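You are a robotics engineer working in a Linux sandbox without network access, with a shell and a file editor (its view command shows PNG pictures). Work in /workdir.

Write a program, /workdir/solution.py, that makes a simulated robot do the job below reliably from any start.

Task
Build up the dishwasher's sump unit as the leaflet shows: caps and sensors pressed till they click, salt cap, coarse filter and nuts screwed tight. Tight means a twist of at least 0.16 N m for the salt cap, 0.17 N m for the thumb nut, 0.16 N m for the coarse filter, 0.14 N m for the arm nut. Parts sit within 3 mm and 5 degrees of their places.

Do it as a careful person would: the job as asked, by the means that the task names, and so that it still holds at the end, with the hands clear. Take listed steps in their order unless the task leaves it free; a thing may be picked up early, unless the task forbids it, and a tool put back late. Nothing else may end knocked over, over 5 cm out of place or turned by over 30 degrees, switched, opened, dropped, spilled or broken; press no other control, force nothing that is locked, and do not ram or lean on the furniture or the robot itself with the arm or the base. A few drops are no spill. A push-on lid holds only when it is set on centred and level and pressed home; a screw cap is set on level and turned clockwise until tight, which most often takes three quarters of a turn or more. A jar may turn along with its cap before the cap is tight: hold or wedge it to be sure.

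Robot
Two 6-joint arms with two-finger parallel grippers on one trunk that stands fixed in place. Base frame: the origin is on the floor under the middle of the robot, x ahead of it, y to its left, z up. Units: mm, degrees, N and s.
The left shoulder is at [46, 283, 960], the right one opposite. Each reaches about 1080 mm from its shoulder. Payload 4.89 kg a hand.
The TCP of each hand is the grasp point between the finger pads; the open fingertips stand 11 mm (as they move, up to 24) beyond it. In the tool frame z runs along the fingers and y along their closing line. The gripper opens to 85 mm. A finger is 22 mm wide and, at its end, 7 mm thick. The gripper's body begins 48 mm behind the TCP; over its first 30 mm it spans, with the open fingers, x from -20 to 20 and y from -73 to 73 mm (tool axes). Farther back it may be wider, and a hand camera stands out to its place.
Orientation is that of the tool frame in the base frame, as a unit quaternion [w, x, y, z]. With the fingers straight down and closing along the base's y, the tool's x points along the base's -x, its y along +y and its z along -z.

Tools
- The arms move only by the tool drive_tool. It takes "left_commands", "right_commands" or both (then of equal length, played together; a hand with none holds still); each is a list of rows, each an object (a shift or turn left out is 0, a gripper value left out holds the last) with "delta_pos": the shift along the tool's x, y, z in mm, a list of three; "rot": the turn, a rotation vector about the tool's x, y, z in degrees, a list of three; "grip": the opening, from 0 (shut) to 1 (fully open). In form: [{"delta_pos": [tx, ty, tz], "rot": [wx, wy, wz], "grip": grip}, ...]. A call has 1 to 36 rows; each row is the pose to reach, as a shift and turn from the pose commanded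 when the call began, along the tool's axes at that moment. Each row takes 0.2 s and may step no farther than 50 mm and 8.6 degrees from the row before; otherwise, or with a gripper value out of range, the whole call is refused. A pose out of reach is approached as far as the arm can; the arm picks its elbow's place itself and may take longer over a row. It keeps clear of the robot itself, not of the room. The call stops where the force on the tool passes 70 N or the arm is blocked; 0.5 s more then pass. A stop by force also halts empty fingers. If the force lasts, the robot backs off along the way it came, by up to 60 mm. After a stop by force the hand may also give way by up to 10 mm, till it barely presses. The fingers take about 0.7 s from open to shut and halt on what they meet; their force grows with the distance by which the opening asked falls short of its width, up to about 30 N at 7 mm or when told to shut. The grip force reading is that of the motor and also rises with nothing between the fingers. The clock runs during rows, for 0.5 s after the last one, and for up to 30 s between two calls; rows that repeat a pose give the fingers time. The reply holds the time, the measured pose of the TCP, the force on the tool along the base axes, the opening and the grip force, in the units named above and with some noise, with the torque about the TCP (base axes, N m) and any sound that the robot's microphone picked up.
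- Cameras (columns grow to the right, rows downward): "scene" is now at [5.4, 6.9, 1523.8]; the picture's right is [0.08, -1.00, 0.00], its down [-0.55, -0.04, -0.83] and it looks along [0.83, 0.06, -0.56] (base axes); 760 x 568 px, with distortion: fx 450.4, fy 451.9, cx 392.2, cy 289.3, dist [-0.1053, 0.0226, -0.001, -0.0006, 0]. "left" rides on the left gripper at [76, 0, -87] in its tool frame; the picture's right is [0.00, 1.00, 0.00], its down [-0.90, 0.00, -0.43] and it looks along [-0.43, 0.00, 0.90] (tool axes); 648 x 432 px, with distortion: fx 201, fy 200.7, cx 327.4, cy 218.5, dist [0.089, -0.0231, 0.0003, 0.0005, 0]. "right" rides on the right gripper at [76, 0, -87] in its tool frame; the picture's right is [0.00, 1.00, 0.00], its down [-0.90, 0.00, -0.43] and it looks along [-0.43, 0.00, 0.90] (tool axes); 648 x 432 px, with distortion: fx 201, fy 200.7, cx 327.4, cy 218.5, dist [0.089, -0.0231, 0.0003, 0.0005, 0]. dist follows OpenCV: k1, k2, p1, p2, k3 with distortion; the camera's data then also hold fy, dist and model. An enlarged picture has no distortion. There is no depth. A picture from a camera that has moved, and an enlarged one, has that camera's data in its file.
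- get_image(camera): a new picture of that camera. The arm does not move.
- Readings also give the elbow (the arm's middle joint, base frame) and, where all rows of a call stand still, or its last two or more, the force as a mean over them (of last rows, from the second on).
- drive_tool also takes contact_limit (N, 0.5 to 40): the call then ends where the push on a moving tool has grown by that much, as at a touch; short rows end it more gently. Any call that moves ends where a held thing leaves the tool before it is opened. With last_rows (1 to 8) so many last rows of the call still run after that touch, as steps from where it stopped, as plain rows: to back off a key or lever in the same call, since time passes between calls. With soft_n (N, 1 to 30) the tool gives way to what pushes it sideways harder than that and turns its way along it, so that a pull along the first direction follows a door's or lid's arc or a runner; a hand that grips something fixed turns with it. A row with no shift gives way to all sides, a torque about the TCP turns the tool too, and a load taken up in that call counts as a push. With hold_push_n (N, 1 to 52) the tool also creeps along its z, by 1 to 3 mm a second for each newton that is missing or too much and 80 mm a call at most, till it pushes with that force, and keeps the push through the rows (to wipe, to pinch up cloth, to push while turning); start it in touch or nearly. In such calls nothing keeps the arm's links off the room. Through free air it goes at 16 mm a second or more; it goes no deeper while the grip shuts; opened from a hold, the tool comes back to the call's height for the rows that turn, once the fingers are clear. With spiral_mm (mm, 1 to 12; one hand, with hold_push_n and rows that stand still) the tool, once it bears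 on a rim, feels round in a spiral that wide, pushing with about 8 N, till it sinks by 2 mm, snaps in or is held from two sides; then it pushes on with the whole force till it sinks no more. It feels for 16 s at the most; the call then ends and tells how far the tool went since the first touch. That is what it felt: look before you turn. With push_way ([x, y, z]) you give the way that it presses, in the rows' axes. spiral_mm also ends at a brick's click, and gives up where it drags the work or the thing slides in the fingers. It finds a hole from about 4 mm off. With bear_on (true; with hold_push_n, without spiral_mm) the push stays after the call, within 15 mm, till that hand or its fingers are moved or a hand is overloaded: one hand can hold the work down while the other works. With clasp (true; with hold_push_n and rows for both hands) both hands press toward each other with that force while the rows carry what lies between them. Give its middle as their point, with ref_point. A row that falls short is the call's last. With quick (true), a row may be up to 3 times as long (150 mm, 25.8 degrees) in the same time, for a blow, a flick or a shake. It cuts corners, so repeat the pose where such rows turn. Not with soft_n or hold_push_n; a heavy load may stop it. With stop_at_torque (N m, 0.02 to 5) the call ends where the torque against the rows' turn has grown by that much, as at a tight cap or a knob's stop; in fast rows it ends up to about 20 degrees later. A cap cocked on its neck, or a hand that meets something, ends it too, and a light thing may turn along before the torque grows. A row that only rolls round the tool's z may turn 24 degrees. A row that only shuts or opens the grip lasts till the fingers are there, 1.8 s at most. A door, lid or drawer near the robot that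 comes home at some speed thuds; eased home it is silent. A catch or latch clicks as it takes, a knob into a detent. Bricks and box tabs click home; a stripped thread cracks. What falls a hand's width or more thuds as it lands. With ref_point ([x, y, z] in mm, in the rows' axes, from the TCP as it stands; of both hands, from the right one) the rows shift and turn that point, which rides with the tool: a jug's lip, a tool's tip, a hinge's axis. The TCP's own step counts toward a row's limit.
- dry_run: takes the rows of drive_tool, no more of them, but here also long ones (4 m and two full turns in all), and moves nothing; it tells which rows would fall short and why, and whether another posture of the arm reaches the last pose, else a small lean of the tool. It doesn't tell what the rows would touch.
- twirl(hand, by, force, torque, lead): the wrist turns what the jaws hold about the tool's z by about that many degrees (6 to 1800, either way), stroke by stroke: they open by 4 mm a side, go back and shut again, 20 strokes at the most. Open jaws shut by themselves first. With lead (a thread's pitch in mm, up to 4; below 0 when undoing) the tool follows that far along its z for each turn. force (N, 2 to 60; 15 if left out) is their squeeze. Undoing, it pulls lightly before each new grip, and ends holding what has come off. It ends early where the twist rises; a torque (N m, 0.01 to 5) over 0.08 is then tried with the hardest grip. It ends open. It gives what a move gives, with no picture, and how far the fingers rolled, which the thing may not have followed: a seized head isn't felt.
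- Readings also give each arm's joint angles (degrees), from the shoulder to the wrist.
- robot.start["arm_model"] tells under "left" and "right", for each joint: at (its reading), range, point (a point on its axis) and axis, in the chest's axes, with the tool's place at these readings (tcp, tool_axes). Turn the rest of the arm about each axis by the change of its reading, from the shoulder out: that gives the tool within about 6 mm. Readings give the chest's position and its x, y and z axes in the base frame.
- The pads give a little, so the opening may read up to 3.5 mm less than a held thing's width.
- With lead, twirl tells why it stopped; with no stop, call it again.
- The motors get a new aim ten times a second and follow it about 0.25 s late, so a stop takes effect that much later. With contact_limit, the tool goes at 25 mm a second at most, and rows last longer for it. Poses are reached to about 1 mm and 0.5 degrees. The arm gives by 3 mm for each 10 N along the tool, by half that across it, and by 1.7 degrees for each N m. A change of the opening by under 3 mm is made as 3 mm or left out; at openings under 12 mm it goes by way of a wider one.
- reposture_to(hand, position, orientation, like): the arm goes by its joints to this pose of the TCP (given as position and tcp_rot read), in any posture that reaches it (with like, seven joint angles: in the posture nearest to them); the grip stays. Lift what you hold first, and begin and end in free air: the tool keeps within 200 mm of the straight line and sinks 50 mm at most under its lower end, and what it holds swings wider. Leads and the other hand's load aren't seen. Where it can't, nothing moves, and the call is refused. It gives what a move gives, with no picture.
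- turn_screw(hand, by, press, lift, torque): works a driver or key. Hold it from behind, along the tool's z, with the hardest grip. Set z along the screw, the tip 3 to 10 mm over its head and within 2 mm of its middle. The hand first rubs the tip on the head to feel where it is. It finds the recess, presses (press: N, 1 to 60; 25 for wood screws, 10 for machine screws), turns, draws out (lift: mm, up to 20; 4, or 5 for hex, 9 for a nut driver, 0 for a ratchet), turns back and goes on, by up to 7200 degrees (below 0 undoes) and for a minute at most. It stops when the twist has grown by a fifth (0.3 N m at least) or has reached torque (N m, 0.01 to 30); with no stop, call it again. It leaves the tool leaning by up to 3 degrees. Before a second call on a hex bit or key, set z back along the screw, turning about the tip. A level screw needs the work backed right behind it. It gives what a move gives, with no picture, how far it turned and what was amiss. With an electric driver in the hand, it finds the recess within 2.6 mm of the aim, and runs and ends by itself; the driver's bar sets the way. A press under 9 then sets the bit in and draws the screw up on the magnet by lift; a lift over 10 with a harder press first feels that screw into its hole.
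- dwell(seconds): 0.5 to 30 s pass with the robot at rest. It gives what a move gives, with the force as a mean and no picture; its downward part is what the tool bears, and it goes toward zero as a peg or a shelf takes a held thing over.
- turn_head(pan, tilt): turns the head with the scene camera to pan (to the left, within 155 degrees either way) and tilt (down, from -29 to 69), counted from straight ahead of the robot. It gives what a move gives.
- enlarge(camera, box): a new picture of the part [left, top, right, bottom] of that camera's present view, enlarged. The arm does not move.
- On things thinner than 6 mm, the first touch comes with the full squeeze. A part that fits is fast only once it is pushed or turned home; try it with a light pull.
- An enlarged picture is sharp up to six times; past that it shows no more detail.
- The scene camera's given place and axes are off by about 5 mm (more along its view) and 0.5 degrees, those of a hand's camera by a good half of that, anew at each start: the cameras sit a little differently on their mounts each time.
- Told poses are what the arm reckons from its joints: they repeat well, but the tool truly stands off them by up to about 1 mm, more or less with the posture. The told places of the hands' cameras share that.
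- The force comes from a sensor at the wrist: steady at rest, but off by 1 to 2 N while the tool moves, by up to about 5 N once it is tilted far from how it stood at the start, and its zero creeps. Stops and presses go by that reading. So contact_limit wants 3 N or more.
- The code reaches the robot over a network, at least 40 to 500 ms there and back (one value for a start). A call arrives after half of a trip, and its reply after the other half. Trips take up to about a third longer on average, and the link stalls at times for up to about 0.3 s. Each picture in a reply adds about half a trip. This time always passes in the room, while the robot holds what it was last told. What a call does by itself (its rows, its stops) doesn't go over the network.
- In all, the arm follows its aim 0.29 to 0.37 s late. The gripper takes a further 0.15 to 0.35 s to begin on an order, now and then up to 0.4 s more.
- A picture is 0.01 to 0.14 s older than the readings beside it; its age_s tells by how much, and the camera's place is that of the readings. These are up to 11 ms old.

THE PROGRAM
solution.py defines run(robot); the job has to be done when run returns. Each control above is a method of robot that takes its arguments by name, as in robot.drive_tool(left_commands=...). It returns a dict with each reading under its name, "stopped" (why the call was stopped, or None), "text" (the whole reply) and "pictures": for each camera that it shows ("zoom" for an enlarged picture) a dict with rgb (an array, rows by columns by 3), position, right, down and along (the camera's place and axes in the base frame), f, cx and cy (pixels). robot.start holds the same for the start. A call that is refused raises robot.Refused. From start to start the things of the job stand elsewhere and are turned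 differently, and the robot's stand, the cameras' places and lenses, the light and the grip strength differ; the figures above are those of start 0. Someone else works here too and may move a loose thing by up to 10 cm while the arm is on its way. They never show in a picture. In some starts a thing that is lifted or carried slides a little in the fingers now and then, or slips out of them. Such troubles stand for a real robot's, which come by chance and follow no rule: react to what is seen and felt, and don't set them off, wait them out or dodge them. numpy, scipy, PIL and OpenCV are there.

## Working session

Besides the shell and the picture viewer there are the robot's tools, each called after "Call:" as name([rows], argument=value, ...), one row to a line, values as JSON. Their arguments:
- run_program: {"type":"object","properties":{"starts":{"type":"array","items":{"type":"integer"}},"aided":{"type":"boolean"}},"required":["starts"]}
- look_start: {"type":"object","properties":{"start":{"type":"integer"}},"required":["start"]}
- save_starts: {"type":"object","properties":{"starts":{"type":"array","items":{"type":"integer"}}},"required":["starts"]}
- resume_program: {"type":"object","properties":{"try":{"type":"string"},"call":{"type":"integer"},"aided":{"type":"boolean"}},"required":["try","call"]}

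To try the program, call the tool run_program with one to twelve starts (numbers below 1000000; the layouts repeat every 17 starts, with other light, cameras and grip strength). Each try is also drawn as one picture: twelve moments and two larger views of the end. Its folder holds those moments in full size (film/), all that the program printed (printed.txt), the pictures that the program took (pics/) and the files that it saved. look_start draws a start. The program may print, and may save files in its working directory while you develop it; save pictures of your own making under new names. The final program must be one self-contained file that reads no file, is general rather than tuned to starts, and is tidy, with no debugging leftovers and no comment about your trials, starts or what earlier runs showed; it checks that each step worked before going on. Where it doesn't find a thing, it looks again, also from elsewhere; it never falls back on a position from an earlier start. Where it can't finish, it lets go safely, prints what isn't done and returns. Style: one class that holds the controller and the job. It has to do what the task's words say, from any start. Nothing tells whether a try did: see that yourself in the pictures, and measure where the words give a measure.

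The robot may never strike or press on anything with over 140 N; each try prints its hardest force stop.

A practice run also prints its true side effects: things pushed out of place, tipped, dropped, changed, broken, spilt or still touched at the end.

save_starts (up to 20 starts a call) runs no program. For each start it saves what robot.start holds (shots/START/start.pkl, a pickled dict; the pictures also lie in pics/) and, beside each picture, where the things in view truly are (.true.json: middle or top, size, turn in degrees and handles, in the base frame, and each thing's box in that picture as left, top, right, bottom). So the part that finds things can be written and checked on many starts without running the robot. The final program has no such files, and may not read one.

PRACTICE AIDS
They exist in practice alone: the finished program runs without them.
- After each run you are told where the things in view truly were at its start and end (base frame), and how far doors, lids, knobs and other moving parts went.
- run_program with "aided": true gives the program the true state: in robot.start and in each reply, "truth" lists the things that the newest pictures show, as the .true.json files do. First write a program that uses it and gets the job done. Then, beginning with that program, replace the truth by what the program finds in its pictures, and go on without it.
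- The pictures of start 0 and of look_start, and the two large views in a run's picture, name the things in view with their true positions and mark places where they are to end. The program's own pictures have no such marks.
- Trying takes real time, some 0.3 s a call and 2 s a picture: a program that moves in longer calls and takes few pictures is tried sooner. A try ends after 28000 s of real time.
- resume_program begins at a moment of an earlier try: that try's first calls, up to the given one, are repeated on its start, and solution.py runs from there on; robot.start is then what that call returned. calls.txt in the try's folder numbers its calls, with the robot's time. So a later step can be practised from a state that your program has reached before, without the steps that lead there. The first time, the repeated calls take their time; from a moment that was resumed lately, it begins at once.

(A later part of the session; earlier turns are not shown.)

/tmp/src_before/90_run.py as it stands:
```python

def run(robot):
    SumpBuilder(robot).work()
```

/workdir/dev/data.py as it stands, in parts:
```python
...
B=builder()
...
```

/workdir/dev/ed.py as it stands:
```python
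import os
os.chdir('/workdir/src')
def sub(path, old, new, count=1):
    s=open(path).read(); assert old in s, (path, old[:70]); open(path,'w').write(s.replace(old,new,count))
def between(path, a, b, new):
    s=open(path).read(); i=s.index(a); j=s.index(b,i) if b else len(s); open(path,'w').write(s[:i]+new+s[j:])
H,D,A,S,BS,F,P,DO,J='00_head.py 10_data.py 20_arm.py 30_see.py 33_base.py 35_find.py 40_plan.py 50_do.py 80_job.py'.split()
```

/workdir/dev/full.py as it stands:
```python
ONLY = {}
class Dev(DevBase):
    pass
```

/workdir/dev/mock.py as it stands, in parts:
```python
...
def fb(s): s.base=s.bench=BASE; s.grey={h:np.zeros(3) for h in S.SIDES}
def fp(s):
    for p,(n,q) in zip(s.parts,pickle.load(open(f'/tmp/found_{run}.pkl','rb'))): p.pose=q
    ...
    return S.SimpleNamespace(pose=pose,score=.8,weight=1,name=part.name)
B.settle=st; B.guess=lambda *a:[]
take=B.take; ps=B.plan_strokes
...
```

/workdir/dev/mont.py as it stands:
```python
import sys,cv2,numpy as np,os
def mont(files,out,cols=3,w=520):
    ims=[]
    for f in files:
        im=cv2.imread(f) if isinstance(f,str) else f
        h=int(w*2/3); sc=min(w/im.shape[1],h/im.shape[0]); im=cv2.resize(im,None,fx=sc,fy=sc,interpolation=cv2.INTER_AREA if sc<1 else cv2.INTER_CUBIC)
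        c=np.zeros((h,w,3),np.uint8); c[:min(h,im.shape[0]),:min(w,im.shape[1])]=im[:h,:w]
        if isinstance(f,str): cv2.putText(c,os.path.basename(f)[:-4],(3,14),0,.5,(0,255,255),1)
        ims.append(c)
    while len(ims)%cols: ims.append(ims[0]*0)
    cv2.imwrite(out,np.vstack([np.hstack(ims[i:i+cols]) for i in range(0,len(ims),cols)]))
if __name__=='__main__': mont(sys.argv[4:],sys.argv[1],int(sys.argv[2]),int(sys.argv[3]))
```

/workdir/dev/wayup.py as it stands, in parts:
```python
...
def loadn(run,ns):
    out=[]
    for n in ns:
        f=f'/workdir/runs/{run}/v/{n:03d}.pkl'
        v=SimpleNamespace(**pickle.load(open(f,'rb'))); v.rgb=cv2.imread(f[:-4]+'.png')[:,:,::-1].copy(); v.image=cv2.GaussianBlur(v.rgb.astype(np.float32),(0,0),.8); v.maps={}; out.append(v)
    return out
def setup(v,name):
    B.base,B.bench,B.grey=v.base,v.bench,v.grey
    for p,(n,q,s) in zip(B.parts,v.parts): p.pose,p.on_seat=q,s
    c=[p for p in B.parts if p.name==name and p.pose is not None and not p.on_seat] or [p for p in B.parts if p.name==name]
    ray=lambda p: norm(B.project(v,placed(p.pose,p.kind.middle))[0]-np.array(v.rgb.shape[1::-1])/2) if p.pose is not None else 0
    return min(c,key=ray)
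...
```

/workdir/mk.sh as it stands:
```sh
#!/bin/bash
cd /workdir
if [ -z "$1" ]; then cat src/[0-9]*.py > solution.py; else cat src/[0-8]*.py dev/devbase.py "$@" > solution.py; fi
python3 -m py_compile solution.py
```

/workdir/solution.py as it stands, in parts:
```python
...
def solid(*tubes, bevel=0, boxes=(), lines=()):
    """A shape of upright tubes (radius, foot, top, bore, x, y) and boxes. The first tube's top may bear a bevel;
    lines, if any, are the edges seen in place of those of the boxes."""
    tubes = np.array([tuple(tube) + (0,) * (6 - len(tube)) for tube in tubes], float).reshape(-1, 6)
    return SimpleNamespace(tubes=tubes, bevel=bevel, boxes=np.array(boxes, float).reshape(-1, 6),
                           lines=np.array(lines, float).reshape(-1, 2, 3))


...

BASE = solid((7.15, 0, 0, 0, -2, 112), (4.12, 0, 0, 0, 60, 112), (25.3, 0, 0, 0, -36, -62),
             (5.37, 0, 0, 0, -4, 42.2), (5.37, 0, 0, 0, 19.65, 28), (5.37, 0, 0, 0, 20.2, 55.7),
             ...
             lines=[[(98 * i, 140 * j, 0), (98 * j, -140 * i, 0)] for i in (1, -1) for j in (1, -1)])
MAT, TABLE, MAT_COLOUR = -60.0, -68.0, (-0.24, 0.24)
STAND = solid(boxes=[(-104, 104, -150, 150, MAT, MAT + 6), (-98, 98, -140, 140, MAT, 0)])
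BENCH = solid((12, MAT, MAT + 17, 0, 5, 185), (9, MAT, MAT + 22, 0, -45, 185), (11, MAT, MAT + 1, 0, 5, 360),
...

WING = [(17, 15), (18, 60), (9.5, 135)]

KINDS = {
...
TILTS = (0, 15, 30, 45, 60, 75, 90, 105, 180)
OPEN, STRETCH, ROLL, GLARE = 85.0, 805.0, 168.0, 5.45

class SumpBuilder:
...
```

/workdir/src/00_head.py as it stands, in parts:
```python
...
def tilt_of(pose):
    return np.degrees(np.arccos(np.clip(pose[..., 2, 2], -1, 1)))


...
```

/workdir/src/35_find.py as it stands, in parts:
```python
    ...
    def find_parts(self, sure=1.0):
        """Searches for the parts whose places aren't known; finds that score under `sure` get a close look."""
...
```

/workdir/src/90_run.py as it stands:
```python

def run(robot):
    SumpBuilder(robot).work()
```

```bash
cd /workdir; export OMP_NUM_THREADS=1; cat > /tmp/e.py <<'E'
exec(open('/workdir/dev/ed.py').read())
sub(D,'''OPEN, STRETCH, ROLL, GLARE = 85.0, 805.0, 168.0, 5.45
''','''OPEN = 85.0
STRETCH, ROLL = 805.0, 168.0  # how far an arm is stretched and its wrist rolled at the most
GLARE = 5.45  # the brightness from which a picture tells no colour

''')
sub(D,'''BASE = solid((7.15''','''# The rims and studs of the sump base, its outline, and the mat with the holders of probe and sensor.
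BASE = solid((7.15''')
sub(D,'''MAT, TABLE, MAT_COLOUR = -60.0, -68.0, (-0.24, 0.24)
''','')
sub(D,'''# The rims and studs''','''MAT, TABLE = -60.0, -68.0  # heights against the base's plate
MAT_COLOUR = (-0.24, 0.24)

# The rims and studs''')
sub(D,'''WING = [(17, 15), (18, 60), (9.5, 135)]
''','''WING = [(17, 15), (18, 60), (9.5, 135)]  # a quarter of the spray arm's outline
''')
s=open('90_run.py').read(); open('90_run.py','w').write('\n\n'+s.lstrip('\n'))
s=open(J).read(); open(J,'w').write(s.rstrip('\n')+'\n')
E
python3 /tmp/e.py; ./mk.sh; grep -n -B4 '^class\|^def run' solution.py; ./mk.sh dev/full.py; python3 dev/mock.py 0; python3 dev/mock.py 6
```

```text
168-STRETCH, ROLL = 805.0, 168.0  # how far an arm is stretched and its wrist rolled at the most
169-GLARE = 5.45  # the brightness from which a picture tells no colour
170-
171-
172:class SumpBuilder:
--
1403-        undone = [part.name for part in self.parts if not part.done]
1404-        print('Not done: %s.' % ', '.join(undone) if undone else 'The sump unit is built.')
1405-
1406-
1407:def run(robot):
0 sim time 0.0 1, in attempt
    step(*arguments)
    ~~~~^^^^^^^^^^^^
  File "/workdir/solution.py", line 1502, in logged
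    try: step(*a)
         ~~~~^^^^
  File "/workdir/solution.py", line 1394, in build_all
    self.attempt(self.find_parts, 0.5)
    ~~~~~~~~~~~~^^^^^^^^^^^^^^^^^^^^^^
  File "/workdir/solution.py", line 1504, in attempt
    return super().attempt(logged)
           ~~~~~~~~~~~~~~~^^^^^^^^
  File "/workdir/solution.py", line 1371, in attempt
    step(*arguments)
    ~~~~^^^^^^^^^^^^
  File "/workdir/solution.py", line 1502, in logged
    try: step(*a)
         ~~~~^^^^
  File "/workdir/solution.py", line 1511, in find_parts
    super().find_parts(*a); self.log('* parts', '; '.join(f'{p.name} {self.rel(p.pose)}' for p in self.parts if p.pose is None or tilt_of(p.pose) > 1))
    ~~~~~~~~~~~~~~~~~~^^^^
TypeError: fp() takes 1 positional argument but 2 were given

* end t 0 undone 17

6 sim time 0.0 1, in attempt
    step(*arguments)
    ~~~~^^^^^^^^^^^^
  File "/workdir/solution.py", line 1502, in logged
    try: step(*a)
         ~~~~^^^^
  File "/workdir/solution.py", line 1394, in build_all
    self.attempt(self.find_parts, 0.5)
    ~~~~~~~~~~~~^^^^^^^^^^^^^^^^^^^^^^
  File "/workdir/solution.py", line 1504, in attempt
    return super().attempt(logged)
           ~~~~~~~~~~~~~~~^^^^^^^^
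  File "/workdir/solution.py", line 1371, in attempt
    step(*arguments)
    ~~~~^^^^^^^^^^^^
  File "/workdir/solution.py", line 1502, in logged
    try: step(*a)
         ~~~~^^^^
  File "/workdir/solution.py", line 1511, in find_parts
    super().find_parts(*a); self.log('* parts', '; '.join(f'{p.name} {self.rel(p.pose)}' for p in self.parts if p.pose is None or tilt_of(p.pose) > 1))
    ~~~~~~~~~~~~~~~~~~^^^^
TypeError: fp() takes 1 positional argument but 2 were given

* end t 0 undone 17
```

```bash
cd /workdir; export OMP_NUM_THREADS=1; sed -i 's/^def fp(s):/def fp(s,*a):/' dev/mock.py; sed -i 's/^B.settle=st;/B.settle=st; B.right_way_up=lambda s,v,p,m:m;/' dev/mock.py; python3 dev/mock.py 0; python3 dev/mock.py 6; cat > /tmp/r.py <<'E'
import sys; sys.path.insert(0,'/workdir/dev')
from wayup import *
vs=loadn('019_start1005',range(18,30)); setup(vs[-1],'float')
for p in B.parts: p.pose=None
B.survey=lambda t:vs
B.face=lambda *a:None
def inspect(part): print('inspect',part.name)
B.inspect=inspect
t=time.time(); B.find_parts(.5); print(time.time()-t,[p.name for p in B.parts if p.pose is None])
del B.inspect
for a,name in ((42,'heat probe'),(38,'thumb nut'),(183,'valve cap'),(72,'thumb nut')):
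    V=loadn('019_start1005',range(a,a+3)); part=setup(V[0],name); it=iter(V); B.look_at=lambda *a:next(it); B.look=lambda *a:V[0]; B.review=lambda *a:None
    B.inspect(part); print(name,(inv(B.base)@part.pose)[:3,3],tilt_of(part.pose))
E
python3 /tmp/r.py
```

```text
The sump unit is built.
0 sim time 918.4000000000016 ok
The sump unit is built.
6 sim time 857.5000000000015 ok
inspect bearing ring
inspect fine filter
inspect arm nut
inspect heat probe
69.3508951663971 []
heat probe [-68.84 155.14 -51.46] 89.90471268629537Traceback (most recent call last):
  File "/tmp/r.py", line 13, in <module>
    B.inspect(part); print(name,(inv(B.base)@part.pose)[:3,3],tilt_of(part.pose))
                                 ~~~~~~~~~~~^~~~~~~~~~
ValueError: matmul: Input operand 1 does not have enough dimensions (has 0, gufunc core with signature (n?,k),(k,m?)->(n?,m?) requires 1)
```

```bash
cd /workdir; export OMP_NUM_THREADS=1; sed -i "s/(38,'thumb nut')/(38,'arm nut')/; s/^t=time.time(); B.find_parts.*//" /tmp/r.py; python3 /tmp/r.py; cp solution.py /tmp/sol_020.py
```

```text
heat probe [-68.84 155.14 -51.46] 89.90471268629537
arm nut [-182.77  412.62  -62.41] 29.062572983132974
valve cap [ -85.61 -301.56  -40.14] 179.6478125965876
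thumb nut [-168.07  211.69  -44.95] 179.52863645728684
```

Call:
run_program(starts=[107,109,110,111,115,116,117,118])

```text
start 107: the program ran to its end; ended at 1807 s after 1010 calls; force stops 0; side effects: none; picture: runs/020_start107/film.png
truly, at the start (base frame, mm): check valve middle [887.0, -152.0, 760.0], turned 167.0 degrees; float middle [732.0, 237.0, 757.0], turned -90.0 degrees; diverter disc middle [678.0, 335.0, 755.0], turned -90.0 degrees; diverter cover middle [933.0, 322.0, 789.0], turned 125.0 degrees; fine filter middle [771.0, -149.0, 777.0], turned -124.0 degrees; steel screen middle [686.0, -270.0, 754.0], turned 96.0 degrees; bearing ring middle [653.0, 463.0, 750.0], turned 115.0 degrees; spray arm middle [675.0, 50.0, 756.0], turned -90.0 degrees; valve cap middle [940.0, -123.0, 756.0], turned 1.0 degrees; soil sensor middle [835.0, 235.0, 765.0], turned -90.0 degrees; heat probe middle [785.0, 235.0, 768.0], turned -90.0 degrees; float dome middle [670.0, 250.0, 764.0], turned -90.0 degrees; salt cap middle [911.0, -308.0, 758.0], turned 151.0 degrees; thumb nut middle [815.0, 470.0, 750.0], turned 140.0 degrees; thumb nut middle [725.0, 410.0, 755.0], turned -90.0 degrees; coarse filter middle [893.0, -220.0, 778.0], turned -94.0 degrees
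truly, at the end (base frame, mm): check valve middle [890.0, -59.0, 806.0], turned -165.0 degrees; float middle [763.0, 158.0, 817.0], turned -116.0 degrees; diverter disc middle [841.0, 91.0, 815.0], turned -90.0 degrees; diverter cover middle [841.0, 91.0, 849.0], turned 90.0 degrees; fine filter middle [792.0, -13.0, 789.0], turned -114.0 degrees; steel screen middle [791.0, -13.0, 814.0], turned 116.0 degrees; bearing ring middle [841.0, 91.0, 860.0], turned 4.0 degrees; spray arm middle [841.0, 90.0, 872.0], turned -90.0 degrees; valve cap middle [890.0, -59.0, 818.0], turned 108.0 degrees; soil sensor middle [827.0, 161.0, 809.0], turned -100.0 degrees; heat probe middle [889.0, 161.0, 806.0], turned -110.0 degrees; float dome middle [763.0, 159.0, 825.0], turned -100.0 degrees; salt cap middle [890.0, 14.0, 818.0], turned -7.0 degrees; thumb nut middle [791.0, 91.0, 835.0], turned 136.0 degrees; thumb nut middle [891.0, 91.0, 835.0], turned -133.0 degrees; coarse filter middle [792.0, -13.0, 811.0], turned 28.0 degrees
Trouble: the fingers missed the float.
Trouble: the right hand stopped short: stopped in row 7 (right hand): the held thing left the tool; the commanded pose is now the measured one.
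Trouble: the left hand stopped short: stopped in row 12 (left hand): the held thing left the tool; the commanded pose is now the measured one.
Trouble: the fingers missed the bearing ring.
Trouble: the fingers missed the bearing ring.
The sump unit is built.

start 109: the program ran to its end; ended at 1505 s after 850 calls; force stops 0; side effects: none; picture: runs/020_start109/film.png
truly, at the start (base frame, mm): check valve middle [810.0, -138.0, 760.0], turned -22.0 degrees; float middle [694.0, 224.0, 757.0], turned 49.0 degrees; diverter disc middle [678.0, 335.0, 755.0], turned -90.0 degrees; diverter cover middle [927.0, 269.0, 789.0], turned 89.0 degrees; fine filter middle [750.0, -150.0, 777.0], turned -90.0 degrees; steel screen middle [670.0, -308.0, 754.0], turned 138.0 degrees; bearing ring middle [923.0, 456.0, 752.0], turned 118.0 degrees; spray arm middle [675.0, 50.0, 756.0], turned -90.0 degrees; valve cap middle [684.0, -148.0, 757.0], turned 164.0 degrees; soil sensor middle [835.0, 235.0, 765.0], turned -90.0 degrees; heat probe middle [749.0, 224.0, 757.0], turned 4.0 degrees; float dome middle [759.0, 334.0, 764.0], turned -160.0 degrees; salt cap middle [826.0, -295.0, 758.0], turned -180.0 degrees; thumb nut middle [863.0, 449.0, 755.0], turned -15.0 degrees; thumb nut middle [790.0, 458.0, 755.0], turned -124.0 degrees; coarse filter middle [923.0, -236.0, 778.0], turned 93.0 degrees
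truly, at the end (base frame, mm): check valve middle [892.0, -58.0, 806.0], turned -13.0 degrees; float middle [764.0, 160.0, 817.0], turned 18.0 degrees; diverter disc middle [843.0, 92.0, 815.0], turned -89.0 degrees; diverter cover middle [843.0, 92.0, 849.0], turned 90.0 degrees; fine filter middle [794.0, -12.0, 789.0], turned -80.0 degrees; steel screen middle [794.0, -12.0, 814.0], turned 158.0 degrees; bearing ring middle [843.0, 92.0, 860.0], turned 97.0 degrees; spray arm middle [844.0, 92.0, 872.0], turned -90.0 degrees; valve cap middle [892.0, -58.0, 818.0], turned 174.0 degrees; soil sensor middle [829.0, 162.0, 809.0], turned -100.0 degrees; heat probe middle [891.0, 162.0, 806.0], turned 68.0 degrees; float dome middle [765.0, 160.0, 825.0], turned -170.0 degrees; salt cap middle [892.0, 15.0, 818.0], turned 25.0 degrees; thumb nut middle [893.0, 92.0, 835.0], turned -55.0 degrees; thumb nut middle [793.0, 92.0, 835.0], turned -167.0 degrees; coarse filter middle [794.0, -12.0, 811.0], turned -154.0 degrees
The sump unit is built.

start 110: the program ran to its end; ended at 1718 s after 880 calls; force stops 0; side effects: none; picture: runs/020_start110/film.png
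truly, at the start (base frame, mm): check valve middle [814.0, -223.0, 760.0], turned -93.0 degrees; float middle [732.0, 187.0, 757.0], turned -90.0 degrees; diverter disc middle [678.0, 285.0, 755.0], turned -90.0 degrees; diverter cover middle [795.0, 275.0, 789.0], turned -90.0 degrees; fine filter middle [750.0, -200.0, 777.0], turned -90.0 degrees; steel screen middle [715.0, -332.0, 754.0], turned 24.0 degrees; bearing ring middle [845.0, 417.0, 749.0], turned 128.0 degrees; spray arm middle [675.0, 0.0, 756.0], turned -90.0 degrees; valve cap middle [675.0, -185.0, 757.0], turned -90.0 degrees; soil sensor middle [835.0, 185.0, 765.0], turned -90.0 degrees; heat probe middle [785.0, 185.0, 768.0], turned -90.0 degrees; float dome middle [670.0, 200.0, 764.0], turned -90.0 degrees; salt cap middle [887.0, -238.0, 758.0], turned -164.0 degrees; thumb nut middle [924.0, 379.0, 755.0], turned 52.0 degrees; thumb nut middle [698.0, 360.0, 755.0], turned -22.0 degrees; coarse filter middle [915.0, -330.0, 778.0], turned -115.0 degrees
truly, at the end (base frame, mm): check valve middle [893.0, -108.0, 806.0], turned -84.0 degrees; float middle [765.0, 109.0, 817.0], turned -70.0 degrees; diverter disc middle [843.0, 41.0, 815.0], turned -90.0 degrees; diverter cover middle [843.0, 41.0, 849.0], turned -90.0 degrees; fine filter middle [794.0, -63.0, 789.0], turned -80.0 degrees; steel screen middle [794.0, -63.0, 814.0], turned 44.0 degrees; bearing ring middle [843.0, 41.0, 860.0], turned 3.0 degrees; spray arm middle [843.0, 41.0, 872.0], turned -90.0 degrees; valve cap middle [892.0, -109.0, 819.0], turned -90.0 degrees; soil sensor middle [829.0, 112.0, 809.0], turned -90.0 degrees; heat probe middle [891.0, 111.0, 806.0], turned -111.0 degrees; float dome middle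 [765.0, 110.0, 825.0], turned -90.0 degrees; salt cap middle [893.0, -36.0, 818.0], turned 44.0 degrees; thumb nut middle [893.0, 41.0, 835.0], turned -2.0 degrees; thumb nut middle [793.0, 42.0, 835.0], turned -74.0 degrees; coarse filter middle [794.0, -62.0, 811.0], turned 27.0 degrees
The sump unit is built.

start 111: the program ran to its end; ended at 1637 s after 840 calls; force stops 0; side effects: none; picture: runs/020_start111/film.png
truly, at the start (base frame, mm): check valve middle [830.0, -35.0, 760.0], turned -90.0 degrees; float middle [915.0, 337.0, 757.0], turned 38.0 degrees; diverter disc middle [908.0, 456.0, 755.0], turned -128.0 degrees; diverter cover middle [795.0, 425.0, 789.0], turned -90.0 degrees; fine filter middle [914.0, -54.0, 777.0], turned 57.0 degrees; steel screen middle [680.0, -203.0, 754.0], turned 37.0 degrees; bearing ring middle [767.0, 512.0, 752.0], turned -41.0 degrees; spray arm middle [675.0, 150.0, 756.0], turned -90.0 degrees; valve cap middle [675.0, -35.0, 757.0], turned -90.0 degrees; soil sensor middle [835.0, 335.0, 765.0], turned -90.0 degrees; heat probe middle [785.0, 335.0, 768.0], turned -90.0 degrees; float dome middle [699.0, 353.0, 764.0], turned 99.0 degrees; salt cap middle [825.0, -171.0, 758.0], turned -22.0 degrees; thumb nut middle [717.0, 500.0, 755.0], turned 117.0 degrees; thumb nut middle [725.0, 570.0, 749.0], turned -92.0 degrees; coarse filter middle [903.0, -315.0, 765.0], turned -16.0 degrees
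truly, at the end (base frame, mm): check valve middle [891.0, 42.0, 806.0], turned -99.0 degrees; float middle [763.0, 259.0, 817.0], turned -3.0 degrees; diverter disc middle [841.0, 191.0, 815.0], turned -90.0 degrees; diverter cover middle [841.0, 192.0, 849.0], turned -90.0 degrees; fine filter middle [793.0, 88.0, 789.0], turned 66.0 degrees; steel screen middle [793.0, 87.0, 814.0], turned 68.0 degrees; bearing ring middle [841.0, 192.0, 860.0], turned -71.0 degrees; spray arm middle [841.0, 191.0, 872.0], turned -90.0 degrees; valve cap middle [891.0, 41.0, 818.0], turned -80.0 degrees; soil sensor middle [828.0, 261.0, 809.0], turned -90.0 degrees; heat probe middle [890.0, 261.0, 806.0], turned -100.0 degrees; float dome middle [764.0, 260.0, 825.0], turned 89.0 degrees; salt cap middle [891.0, 114.0, 818.0], turned -174.0 degrees; thumb nut middle [892.0, 191.0, 835.0], turned 66.0 degrees; thumb nut middle [792.0, 191.0, 835.0], turned -172.0 degrees; coarse filter middle [793.0, 87.0, 811.0], turned 37.0 degrees
Trouble: the left hand stopped short: stopped in row 3 (left hand): the held thing left the tool; the commanded pose is now the measured one.
The sump unit is built.

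start 115: the program ran to its end; ended at 1598 s after 857 calls; force stops 0; side effects: none; picture: runs/020_start115/film.png
truly, at the start (base frame, mm): check valve middle [852.0, -185.0, 760.0], turned 54.0 degrees; float middle [732.0, 187.0, 757.0], turned -90.0 degrees; diverter disc middle [643.0, 269.0, 755.0], turned 76.0 degrees; diverter cover middle [795.0, 275.0, 789.0], turned -90.0 degrees; fine filter middle [716.0, -184.0, 777.0], turned 7.0 degrees; steel screen middle [890.0, -408.0, 754.0], turned -87.0 degrees; bearing ring middle [799.0, 369.0, 752.0], turned 153.0 degrees; spray arm middle [675.0, 0.0, 756.0], turned -90.0 degrees; valve cap middle [932.0, -172.0, 757.0], turned -179.0 degrees; soil sensor middle [835.0, 185.0, 765.0], turned -90.0 degrees; heat probe middle [785.0, 185.0, 768.0], turned -90.0 degrees; float dome middle [904.0, 297.0, 764.0], turned -158.0 degrees; salt cap middle [905.0, -267.0, 758.0], turned 127.0 degrees; thumb nut middle [915.0, 352.0, 755.0], turned 93.0 degrees; thumb nut middle [919.0, 409.0, 755.0], turned 165.0 degrees; coarse filter middle [678.0, -298.0, 778.0], turned 16.0 degrees
truly, at the end (base frame, mm): check valve middle [893.0, -109.0, 806.0], turned -19.0 degrees; float middle [765.0, 109.0, 817.0], turned -70.0 degrees; diverter disc middle [842.0, 41.0, 815.0], turned 90.0 degrees; diverter cover middle [842.0, 41.0, 849.0], turned -90.0 degrees; fine filter middle [794.0, -63.0, 789.0], turned 16.0 degrees; steel screen middle [795.0, -63.0, 814.0], turned -58.0 degrees; bearing ring middle [842.0, 41.0, 860.0], turned 122.0 degrees; spray arm middle [842.0, 41.0, 872.0], turned -90.0 degrees; valve cap middle [892.0, -109.0, 818.0], turned -119.0 degrees; soil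 sensor middle [829.0, 111.0, 809.0], turned -90.0 degrees; heat probe middle [891.0, 111.0, 806.0], turned -110.0 degrees; float dome middle [765.0, 109.0, 825.0], turned -167.0 degrees; salt cap middle [892.0, -36.0, 818.0], turned -26.0 degrees; thumb nut middle [893.0, 41.0, 835.0], turned 48.0 degrees; thumb nut middle [793.0, 41.0, 835.0], turned 98.0 degrees; coarse filter middle [794.0, -63.0, 811.0], turned -154.0 degrees
Trouble: the fingers missed the check valve.
The sump unit is built.

start 116: the program ran to its end; ended at 748 s after 391 calls; force stops 0; side effects: none; picture: runs/020_start116/film.png
truly, at the start (base frame, mm): check valve middle [911.0, -138.0, 760.0], turned -103.0 degrees; float middle [894.0, 230.0, 757.0], turned 38.0 degrees; diverter disc middle [647.0, 337.0, 755.0], turned -177.0 degrees; diverter cover middle [911.0, 299.0, 789.0], turned 95.0 degrees; fine filter middle [750.0, -150.0, 777.0], turned -90.0 degrees; steel screen middle [665.0, -332.0, 754.0], turned 28.0 degrees; bearing ring middle [785.0, 465.0, 750.0], turned -44.0 degrees; spray arm middle [675.0, 50.0, 756.0], turned -90.0 degrees; valve cap middle [678.0, -160.0, 757.0], turned -170.0 degrees; soil sensor middle [835.0, 235.0, 765.0], turned -90.0 degrees; heat probe middle [748.0, 218.0, 757.0], turned 89.0 degrees; float dome middle [670.0, 250.0, 764.0], turned -90.0 degrees; salt cap middle [891.0, -359.0, 758.0], turned 100.0 degrees; thumb nut middle [721.0, 400.0, 755.0], turned -61.0 degrees; thumb nut middle [916.0, 411.0, 755.0], turned 121.0 degrees; coarse filter middle [905.0, -250.0, 778.0], turned 144.0 degrees
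truly, at the end (base frame, mm): check valve middle [892.0, -58.0, 806.0], turned -93.0 degrees; float middle [763.0, 160.0, 817.0], turned 97.0 degrees; diverter disc middle [647.0, 337.0, 755.0], turned -177.0 degrees; diverter cover middle [911.0, 299.0, 789.0], turned 95.0 degrees; fine filter middle [750.0, -150.0, 777.0], turned -90.0 degrees; steel screen middle [665.0, -332.0, 754.0], turned 28.0 degrees; bearing ring middle [785.0, 465.0, 750.0], turned -44.0 degrees; spray arm middle [675.0, 50.0, 756.0], turned -90.0 degrees; valve cap middle [678.0, -160.0, 757.0], turned -170.0 degrees; soil sensor middle [835.0, 235.0, 765.0], turned -90.0 degrees; heat probe middle [749.0, 220.0, 757.0], turned 66.0 degrees; float dome middle [725.0, 154.0, 769.0], turned 0.0 degrees; salt cap middle [891.0, -359.0, 758.0], turned 100.0 degrees; thumb nut middle [721.0, 400.0, 755.0], turned -61.0 degrees; thumb nut middle [916.0, 411.0, 755.0], turned 121.0 degrees; coarse filter middle [905.0, -250.0, 778.0], turned 144.0 degrees
Trouble: the left hand stopped short: stopped in row 7 (left hand): the held thing left the tool; the commanded pose is now the measured one.
Trouble: the float dome could not be fitted.
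Not done: float dome, valve cap, heat probe, soil sensor, salt cap, diverter disc, diverter cover, thumb nut, thumb nut, fine filter, steel screen, coarse filter, bearing ring, spray arm, arm nut.

start 117: the program ran to its end; ended at 1654 s after 959 calls; force stops 0; side effects: none; picture: runs/020_start117/film.png
truly, at the start (base frame, mm): check valve middle [965.0, -224.0, 760.0], turned 133.0 degrees; float middle [782.0, 187.0, 757.0], turned -90.0 degrees; diverter disc middle [741.0, 286.0, 755.0], turned -28.0 degrees; diverter cover middle [887.0, 283.0, 789.0], turned -91.0 degrees; fine filter middle [800.0, -200.0, 777.0], turned -90.0 degrees; steel screen middle [754.0, -357.0, 754.0], turned 3.0 degrees; bearing ring middle [693.0, 353.0, 751.0], turned 3.0 degrees; spray arm middle [725.0, 0.0, 756.0], turned -90.0 degrees; valve cap middle [725.0, -185.0, 757.0], turned -90.0 degrees; soil sensor middle [885.0, 185.0, 765.0], turned -90.0 degrees; heat probe middle [835.0, 185.0, 768.0], turned -90.0 degrees; float dome middle [720.0, 200.0, 764.0], turned -90.0 degrees; salt cap middle [966.0, -291.0, 758.0], turned 133.0 degrees; thumb nut middle [833.0, 392.0, 755.0], turned 145.0 degrees; thumb nut middle [730.0, 420.0, 750.0], turned 108.0 degrees; coarse filter middle [704.0, -262.0, 778.0], turned -1.0 degrees
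truly, at the end (base frame, mm): float middle [813.0, 111.0, 817.0], turned -70.0 degrees; diverter disc middle [891.0, 42.0, 815.0], turned 90.0 degrees; diverter cover middle [891.0, 43.0, 849.0], turned -90.0 degrees; fine filter middle [843.0, -61.0, 789.0], turned -81.0 degrees; steel screen middle [842.0, -62.0, 814.0], turned 33.0 degrees; bearing ring middle [891.0, 42.0, 860.0], turned -37.0 degrees; spray arm middle [892.0, 43.0, 872.0], turned 90.0 degrees; valve cap middle [941.0, -108.0, 819.0], turned -70.0 degrees; soil sensor middle [878.0, 113.0, 809.0], turned -90.0 degrees; heat probe middle [940.0, 113.0, 806.0], turned -70.0 degrees; float dome middle [814.0, 111.0, 825.0], turned -90.0 degrees; salt cap middle [941.0, -34.0, 818.0], turned -22.0 degrees; thumb nut middle [942.0, 43.0, 835.0], turned -67.0 degrees; thumb nut middle [842.0, 43.0, 835.0], turned 120.0 degrees; coarse filter middle [843.0, -61.0, 811.0], turned -152.0 degrees; arm nut middle [891.0, 43.0, 888.0], turned -86.0 degrees
Trouble: the fingers missed the check valve.
The sump unit is built.

start 118: the program ran to its end; ended at 1792 s after 989 calls; force stops 0; side effects: none; picture: runs/020_start118/film.png
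truly, at the start (base frame, mm): check valve middle [992.0, -38.0, 760.0], turned 120.0 degrees; float middle [832.0, 337.0, 757.0], turned -90.0 degrees; diverter disc middle [836.0, 411.0, 755.0], turned -161.0 degrees; diverter cover middle [950.0, 439.0, 789.0], turned -114.0 degrees; fine filter middle [850.0, -50.0, 777.0], turned -90.0 degrees; steel screen middle [820.0, -218.0, 754.0], turned -9.0 degrees; bearing ring middle [934.0, 537.0, 752.0], turned 82.0 degrees; spray arm middle [775.0, 150.0, 756.0], turned -90.0 degrees; valve cap middle [775.0, -35.0, 757.0], turned -90.0 degrees; soil sensor middle [935.0, 335.0, 765.0], turned -90.0 degrees; heat probe middle [885.0, 335.0, 768.0], turned -90.0 degrees; float dome middle [754.0, 361.0, 764.0], turned 139.0 degrees; salt cap middle [953.0, -237.0, 758.0], turned -55.0 degrees; thumb nut middle [801.0, 575.0, 752.0], turned 4.0 degrees; thumb nut middle [825.0, 510.0, 755.0], turned -90.0 degrees; coarse filter middle [962.0, -136.0, 778.0], turned -172.0 degrees
truly, at the end (base frame, mm): check valve middle [989.0, 42.0, 806.0], turned 109.0 degrees; float middle [863.0, 261.0, 817.0], turned -61.0 degrees; diverter disc middle [940.0, 192.0, 815.0], turned -91.0 degrees; diverter cover middle [941.0, 192.0, 849.0], turned -91.0 degrees; fine filter middle [892.0, 89.0, 789.0], turned -79.0 degrees; steel screen middle [892.0, 89.0, 814.0], turned -139.0 degrees; bearing ring middle [941.0, 192.0, 860.0], turned 11.0 degrees; spray arm middle [940.0, 192.0, 872.0], turned -90.0 degrees; valve cap middle [989.0, 42.0, 818.0], turned -174.0 degrees; soil sensor middle [927.0, 262.0, 809.0], turned -83.0 degrees; heat probe middle [989.0, 262.0, 806.0], turned -71.0 degrees; float dome middle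 [863.0, 261.0, 825.0], turned 129.0 degrees; salt cap middle [990.0, 115.0, 818.0], turned 91.0 degrees; thumb nut middle [890.0, 193.0, 835.0], turned 179.0 degrees; thumb nut middle [990.0, 192.0, 835.0], turned 61.0 degrees; coarse filter middle [892.0, 89.0, 811.0], turned 37.0 degrees
The sump unit is built.
```

```bash
cd /workdir; python3 dev/brief.py 020_start116 020_start107 | cut -c1-800; K='check valve|^##' python3 dev/brief.py 020_start115 020_start117 | cut -c1-500
```

```text
## 020_start116 grip 0 l0.84 r0.85 S0(v18-29) cand:cpu13 cand:probe:34 cpu18 I(ring v31-33 t25.9 0.71) I(probe v35-37 t89.2 0.68) 
0 float #62 t107: i p(l28 L0 m11) v-0.3 c[-0.7] 
1 check valve #85 t140: i p(r20 L10 m10) v14.8 v-1.2 c[0.3] 
2 float dome #116 t180: i p(l43 L0 m12) M:slip I(dome v62-64 NONE 0.37) S0(v65-76) cand: cand:dome:48 dome:34 dome:33 dome:21 cpu19 FORGOT heat probe [77] I(dome v78-80 t90.1 0.75) S1(v81-92) cand: cand:probe:27 probe:24 cpu15 I(probe v94-96 t88.7 0.64) I(dome v98-100 t90.0 0.73) p- p- I(dome v102-104 t90.2 0.73) p- p- I(dome v106-108 t90.2 0.75) p- p- I(dome v110-112 t90.2 0.78) p- p- I(dome v114-116 t90.2 0.74) p- p- I(dome v118-120 t90.2 0.76) p- p- I(dome v122-124 t90.2 0.74) p- p- I(dome v126-128 NONE 0.23) S0(v129-140) cand: cand:dome:35 dome:32 dome:26 dome:24 cpu21 I(dome v142-144 t90.1 0.69) I(dome v146-148 t90.2 0.68) p- p- I(dome v150-152 t90.2 0.75) p- p- I(dome v154-156 t90.0 0.
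## 020_start107 grip 43.0 l0.85 r0.86 S0(v18-29) cand:filter:48 cpu11 i cand:cap:42 cap:26 cap:24 cap:23 cpu25 I(ring v34-36 t26.2 0.94) I(cap v38-40 t26.4 0.84) I(nut v42-44 t36.2 0.79) 
0 float #76 t151: i p(l28 L0 m11) M:the fingers missed the float I(float v50-52 NONE 0.00) S0(v53-64) cand: i cand: i p(l28 L0 m11) v-0.1 c[-0.7] 
1 check valve #141 t238: i p(r20 L10 m10) M:slip c[NONE v84] I(valve v86-88 NONE 0.01) S0(v89-100) cand: cand:cpu6 I(valve v102-104 t89.6 0.85) I(valve v106-108 t89.5 0.85) p(r20 L70 m8) v-2.0 i p(r20 L10 m10) v15.8 v0.2 c[0.4] 
2 float dome #241 t397: i p(l43 L0 m12) v1.5 c[0.9] ok c[-0.2] 
3 valve cap #274 t448: I(cap v132-134 t25.9 0.83) p(r35 L50 m5) v-2.0 i p(r35 L10 m11) v1.8 c[1.8] ok c[0.6] 
4 heat probe #325 t537: i p(l18 L0 m12) v0.9 c[0.2] ok c[-0.5] 
5 soil sensor #358 t588: i p(l24 L0 m12) v7.7 v1.1 c[1.1] ok c[0.1] 
6 salt cap #390 t631: i p(r48 L10 m11) v8.7 v6.4 c[6.0] s(l L15 130) T0.27/15 ok c[-0.2] 
7 diverter disc #447 t748: i p(l16 L0 m11) v8.4 v-3.7 c[NONE v190] i p(l16 L0 m11) v-0.2 c[NONE v200] i p(l16 L0 m11) v-0.2 c[-0.3] 
8 diverter cover #523 t848: i p(l28 L0 m12) v0.6 c[-0.3] 
9 thumb nut #547 t882: i p(l24 L0 m12) v5.9 c[5.7] s(l L0 120) T0.27/31 ok c[-0.2] 
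10 thumb nut #641 t1100: I(nut v231-233 t34.6 0.79) p(l24 L20 m8) M:slip i p(l24 L0 m12) v6.1 c[5.8] s(l L10 140) T0.33/15 ok c[-0.6] 
11 fine filter #742 t1329: i p(r50 L0 m11) v0.3 c[0.1] 
12 steel screen #768 t1369: i p(r58 L0 m11) v0.2 c[-0.1] 
13 coarse filter #790 t1398: i p(r12 L0 m10) v4.4 c[5.0] s(r L0 160) s(r L0 160) s(r L0 160) T0.26/10 ok c[0.2] 
14 bearing ring #841 t1478: I(ring v278-280 t22.9 0.94) p(l30 L0 m10) v-1.4 i p(l30 L0 m11) M:the fingers missed the bearing ring i p(l30 L0 m11) M:the fingers missed the bearing ring i p(l30 L0 m11) v0.8 c[0.1] 
15 spray arm #909 t1582: i p(l35 L0 m7) v-1.0 c[-0.7] 
16 arm nut #933 t1621: i p(l28 L0 m12) v8.1 c[7.0] s(l L0 160) T0.23/8 ok c[-0.0] end t 1807 undone 0
## 020_start115 grip 37.0 1 check valve #85 t156: i p(r20 L0 m11) M:the fingers missed the check valve I(valve v52-54 NONE 0.00) S0(v55-66) cand: i cand: i p(r20 L0 m11) v15.4 v-1.2 c[-0.0] 
## 020_start117 grip 31.0 1 check valve #85 t144: i p(r20 L10 m9) M:the fingers missed the check valve I(valve v52-54 NONE 0.00) S0(v55-66) cand: i cand: i p(r20 L10 m9) v1.1 c[0.2] 
```

```bash
cd /workdir; export OMP_NUM_THREADS=1; L=runs/020_start116/log.txt; grep -E '^\* inspect float dome' $L | cut -c1-140; grep -n -A9 'inspect float dome v98-' $L | cut -c1-150;  grep -n -A9 'inspect float dome v102-' $L | cut -c1-150; grep 'left the tool' $L | head -1 | cut -c1-150; R=runs/020_start116/v; python3 dev/mont.py /tmp/m.png 3 520 $R/{97,98,101,105,109,113,121,125,149}.png
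```

```text
* inspect float dome v57-58 [-158.8  201.   -60. ] t0.0 y-0 -> [-158.7  201.2  -60. ] t0.0 y-0 s0.87/0.87 cpu0
* inspect float dome v62-64 [-76.8 120.7   0. ] t0.1 y-9 -> None s0.37/0.15 cpu3
* inspect float dome v78-80 [-118.1  143.8  -39. ] t88.5 y5 -> [-117.8  144.3  -38.1] t90.1 y-10 s0.75/0.60 cpu4
* inspect float dome v98-100 [-117.8  144.3  -38.1] t90.1 y-10 -> [-117.5  144.3  -38.1] t90.0 y-10 s0.73/0.60 cpu4
* inspect float dome v102-104 [-117.6  116.5  -38.1] t90.0 y-10 -> [-116.   131.5  -38.2] t90.2 y11 s0.73/0.18 cpu4
* inspect float dome v106-108 [-115.6  117.4  -38.2] t90.2 y11 -> [-115.1  130.3  -38. ] t90.2 y8 s0.75/0.28 cpu5
* inspect float dome v110-112 [-115.4  112.8  -38. ] t90.2 y8 -> [-114.1  129.4  -37.8] t90.2 y5 s0.78/0.17 cpu3
* inspect float dome v114-116 [-113.9  112.6  -37.8] t90.2 y5 -> [-116.3  124.8  -37.9] t90.2 y-3 s0.74/0.22 cpu3
* inspect float dome v118-120 [-116.5  109.5  -37.9] t90.2 y-3 -> [-115.2  125.5  -38. ] t90.2 y7 s0.76/0.20 cpu4
* inspect float dome v122-124 [-116.   105.9  -38. ] t90.2 y7 -> [-118.   120.8  -37.7] t90.2 y-0 s0.74/0.63 cpu5
* inspect float dome v126-128 [-117.2   94.6  -37.7] t90.2 y-0 -> None s0.23/0.12 cpu3
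* inspect float dome v142-144 [-101.2   86.3  -38. ] t90.7 y-4 -> [-116.1  115.9  -38. ] t90.1 y11 s0.69/0.62 cpu4
* inspect float dome v146-148 [-116.1  115.9  -38. ] t90.1 y11 -> [-116.1  116.   -38. ] t90.2 y12 s0.68/0.64 cpu4
* inspect float dome v150-152 [-115.4   98.   -38. ] t90.2 y12 -> [-112.1  112.3  -38.1] t90.2 y-0 s0.75/0.20 cpu4
* inspect float dome v154-156 [-112.5  129.4  -38.1] t90.2 y-0 -> [-103.4  121.3  -38.1] t90.0 y-2 s0.70/0.25 cpu3
* inspect float dome v158-160 [-103.6   86.6  -38.1] t90.0 y-2 -> [-121.    95.7  -38.3] t90.0 y-4 s0.72/0.66 cpu4
* inspect float dome v162-164 [-120.3  130.7  -38.3] t90.0 y-4 -> [-107.2  121.2  -38.4] t90.0 y-1 s0.75/0.36 cpu4
* inspect float dome v166-168 [-106.5   93.   -38.4] t90.0 y-1 -> [-117.7  101.5  -37.9] t90.1 y-2 s0.70/0.58 cpu4
158:* inspect float dome v98-100 [-117.8  144.3  -38.1] t90.1 y-10 -> [-117.5  144.3  -38.1] t90.0 y-10 s0.73/0.60 cpu4
159-* plan None 
160-* plan None 
161-#195 t323 l7  p[707.6 176.5 823.3] F[-0.1, -0.4, -0.9] T0.02 w53.2/0.0  
162-#196 t326 l13 cont=6 p[707.4 176.2 772.6] F[-0.7, 0.2, -1.0] T-0.01 w53.2/0.0  
163-#197 t329 l16 cont=5 p[706.7 148.4 773.3] F[-0.8, -0.8, 0.5] T0.04 w53.2/0.4  force@11
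164-#199 t332 l1  p[706.8 149.7 772.6] F[-0.8, -0.5, 0.2] T0.02 w53.2/0.7  
165-#200 t334 l5  p[707.1 150.6 823.2] F[-0.4, -0.4, -1.2] T0.01 w53.2/0.1  
166-#201 t336 l7  p[760.2 248.9 902.4] F[-0.5, 0.4, 0.2] T-0.01 w85.1/0.0  
167-#204 t338 l5  p[700.9 105.2 908.3] F[0.0, 0.1, -0.9] T0.0 w85.1/0.0  
169:* inspect float dome v102-104 [-117.6  116.5  -38.1] t90.0 y-10 -> [-116.   131.5  -38.2] t90.2 y11 s0.73/0.18 cpu4
170-* plan None 
171-* plan None 
172-#208 t353 l8  p[707.6 163.4 822.7] F[-0.2, -0.2, -0.9] T0.01 w53.2/0.1  
173-#209 t356 l13 cont=6 p[708.  163.2 772.2] F[-0.5, 0.1, -0.2] T0.0 w53.2/0.1  
174-#210 t358 l16 cont=5 p[707.6 149.6 772.8] F[-0.5, 1.1, 0.4] T0.03 w53.6/0.8  force@7
175-#212 t361 l1  p[707.7 151.8 773. ] F[0.3, -0.2, -0.6] T0.0 w53.2/0.1  
176-#213 t362 l5  p[707.5 151.8 822.6] F[-0.3, 0.1, -1.1] T-0.02 w53.2/0.1  
177-#214 t364 l7  p[763.1 249.5 903. ] F[-0.3, 0.8, 0.1] T-0.02 w85.1/0.0  
178-#217 t367 l5  p[703.5 106.9 908.7] F[0.4, -0.2, -1.0] T0.01 w85.1/0.1  
#130 t200 l10  p[752.8 169.2 887.3] F[-0.4, 0.5, -0.3] T0.01 w6.8/1.6 [-10.8  10.7  45.4] heard: thud | stopped in row 7 (left hand): the held thing l[ WARN:0@0.026] global loadsave.cpp:275 findDecoder imread_('runs/020_start116/v/97.png'): can't open/read file: check file path/integrity
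Traceback (most recent call last):
  File "/workdir/dev/mont.py", line 12, in <module>
    if __name__=='__main__': mont(sys.argv[4:],sys.argv[1],int(sys.argv[2]),int(sys.argv[3]))
                             ~~~~^^^^^^^^^^^^^^^^^^^^^^^^^^^^^^^^^^^^^^^^^^^^^^^^^^^^^^^^^^^^
  File "/workdir/dev/mont.py", line 6, in mont
    h=int(w*2/3); sc=min(w/im.shape[1],h/im.shape[0]); im=cv2.resize(im,None,fx=sc,fy=sc,interpolation=cv2.INTER_AREA if sc<1 else cv2.INTER_CUBIC)
                           ^^^^^^^^
AttributeError: 'NoneType' object has no attribute 'shape'
```

View /tmp/m.png

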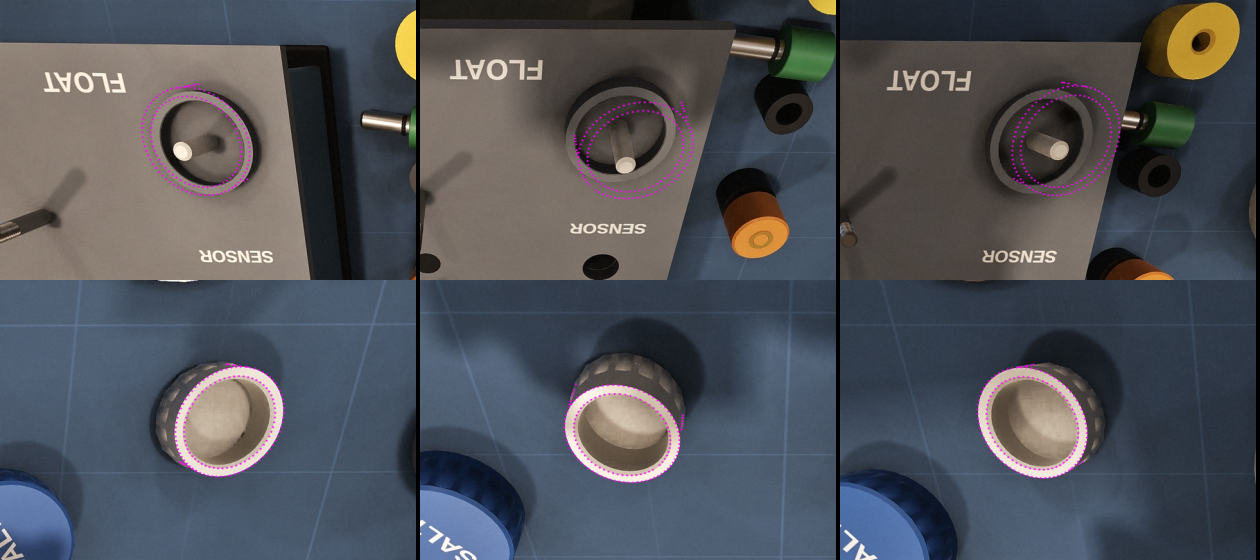

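```bash
cd /workdir; export OMP_NUM_THREADS=1; R=runs/020_start116/v; python3 dev/mont.py /tmp/m.png 3 520 $R/{097,098,101,105,121,165}.png
```

```text
(no output)
```

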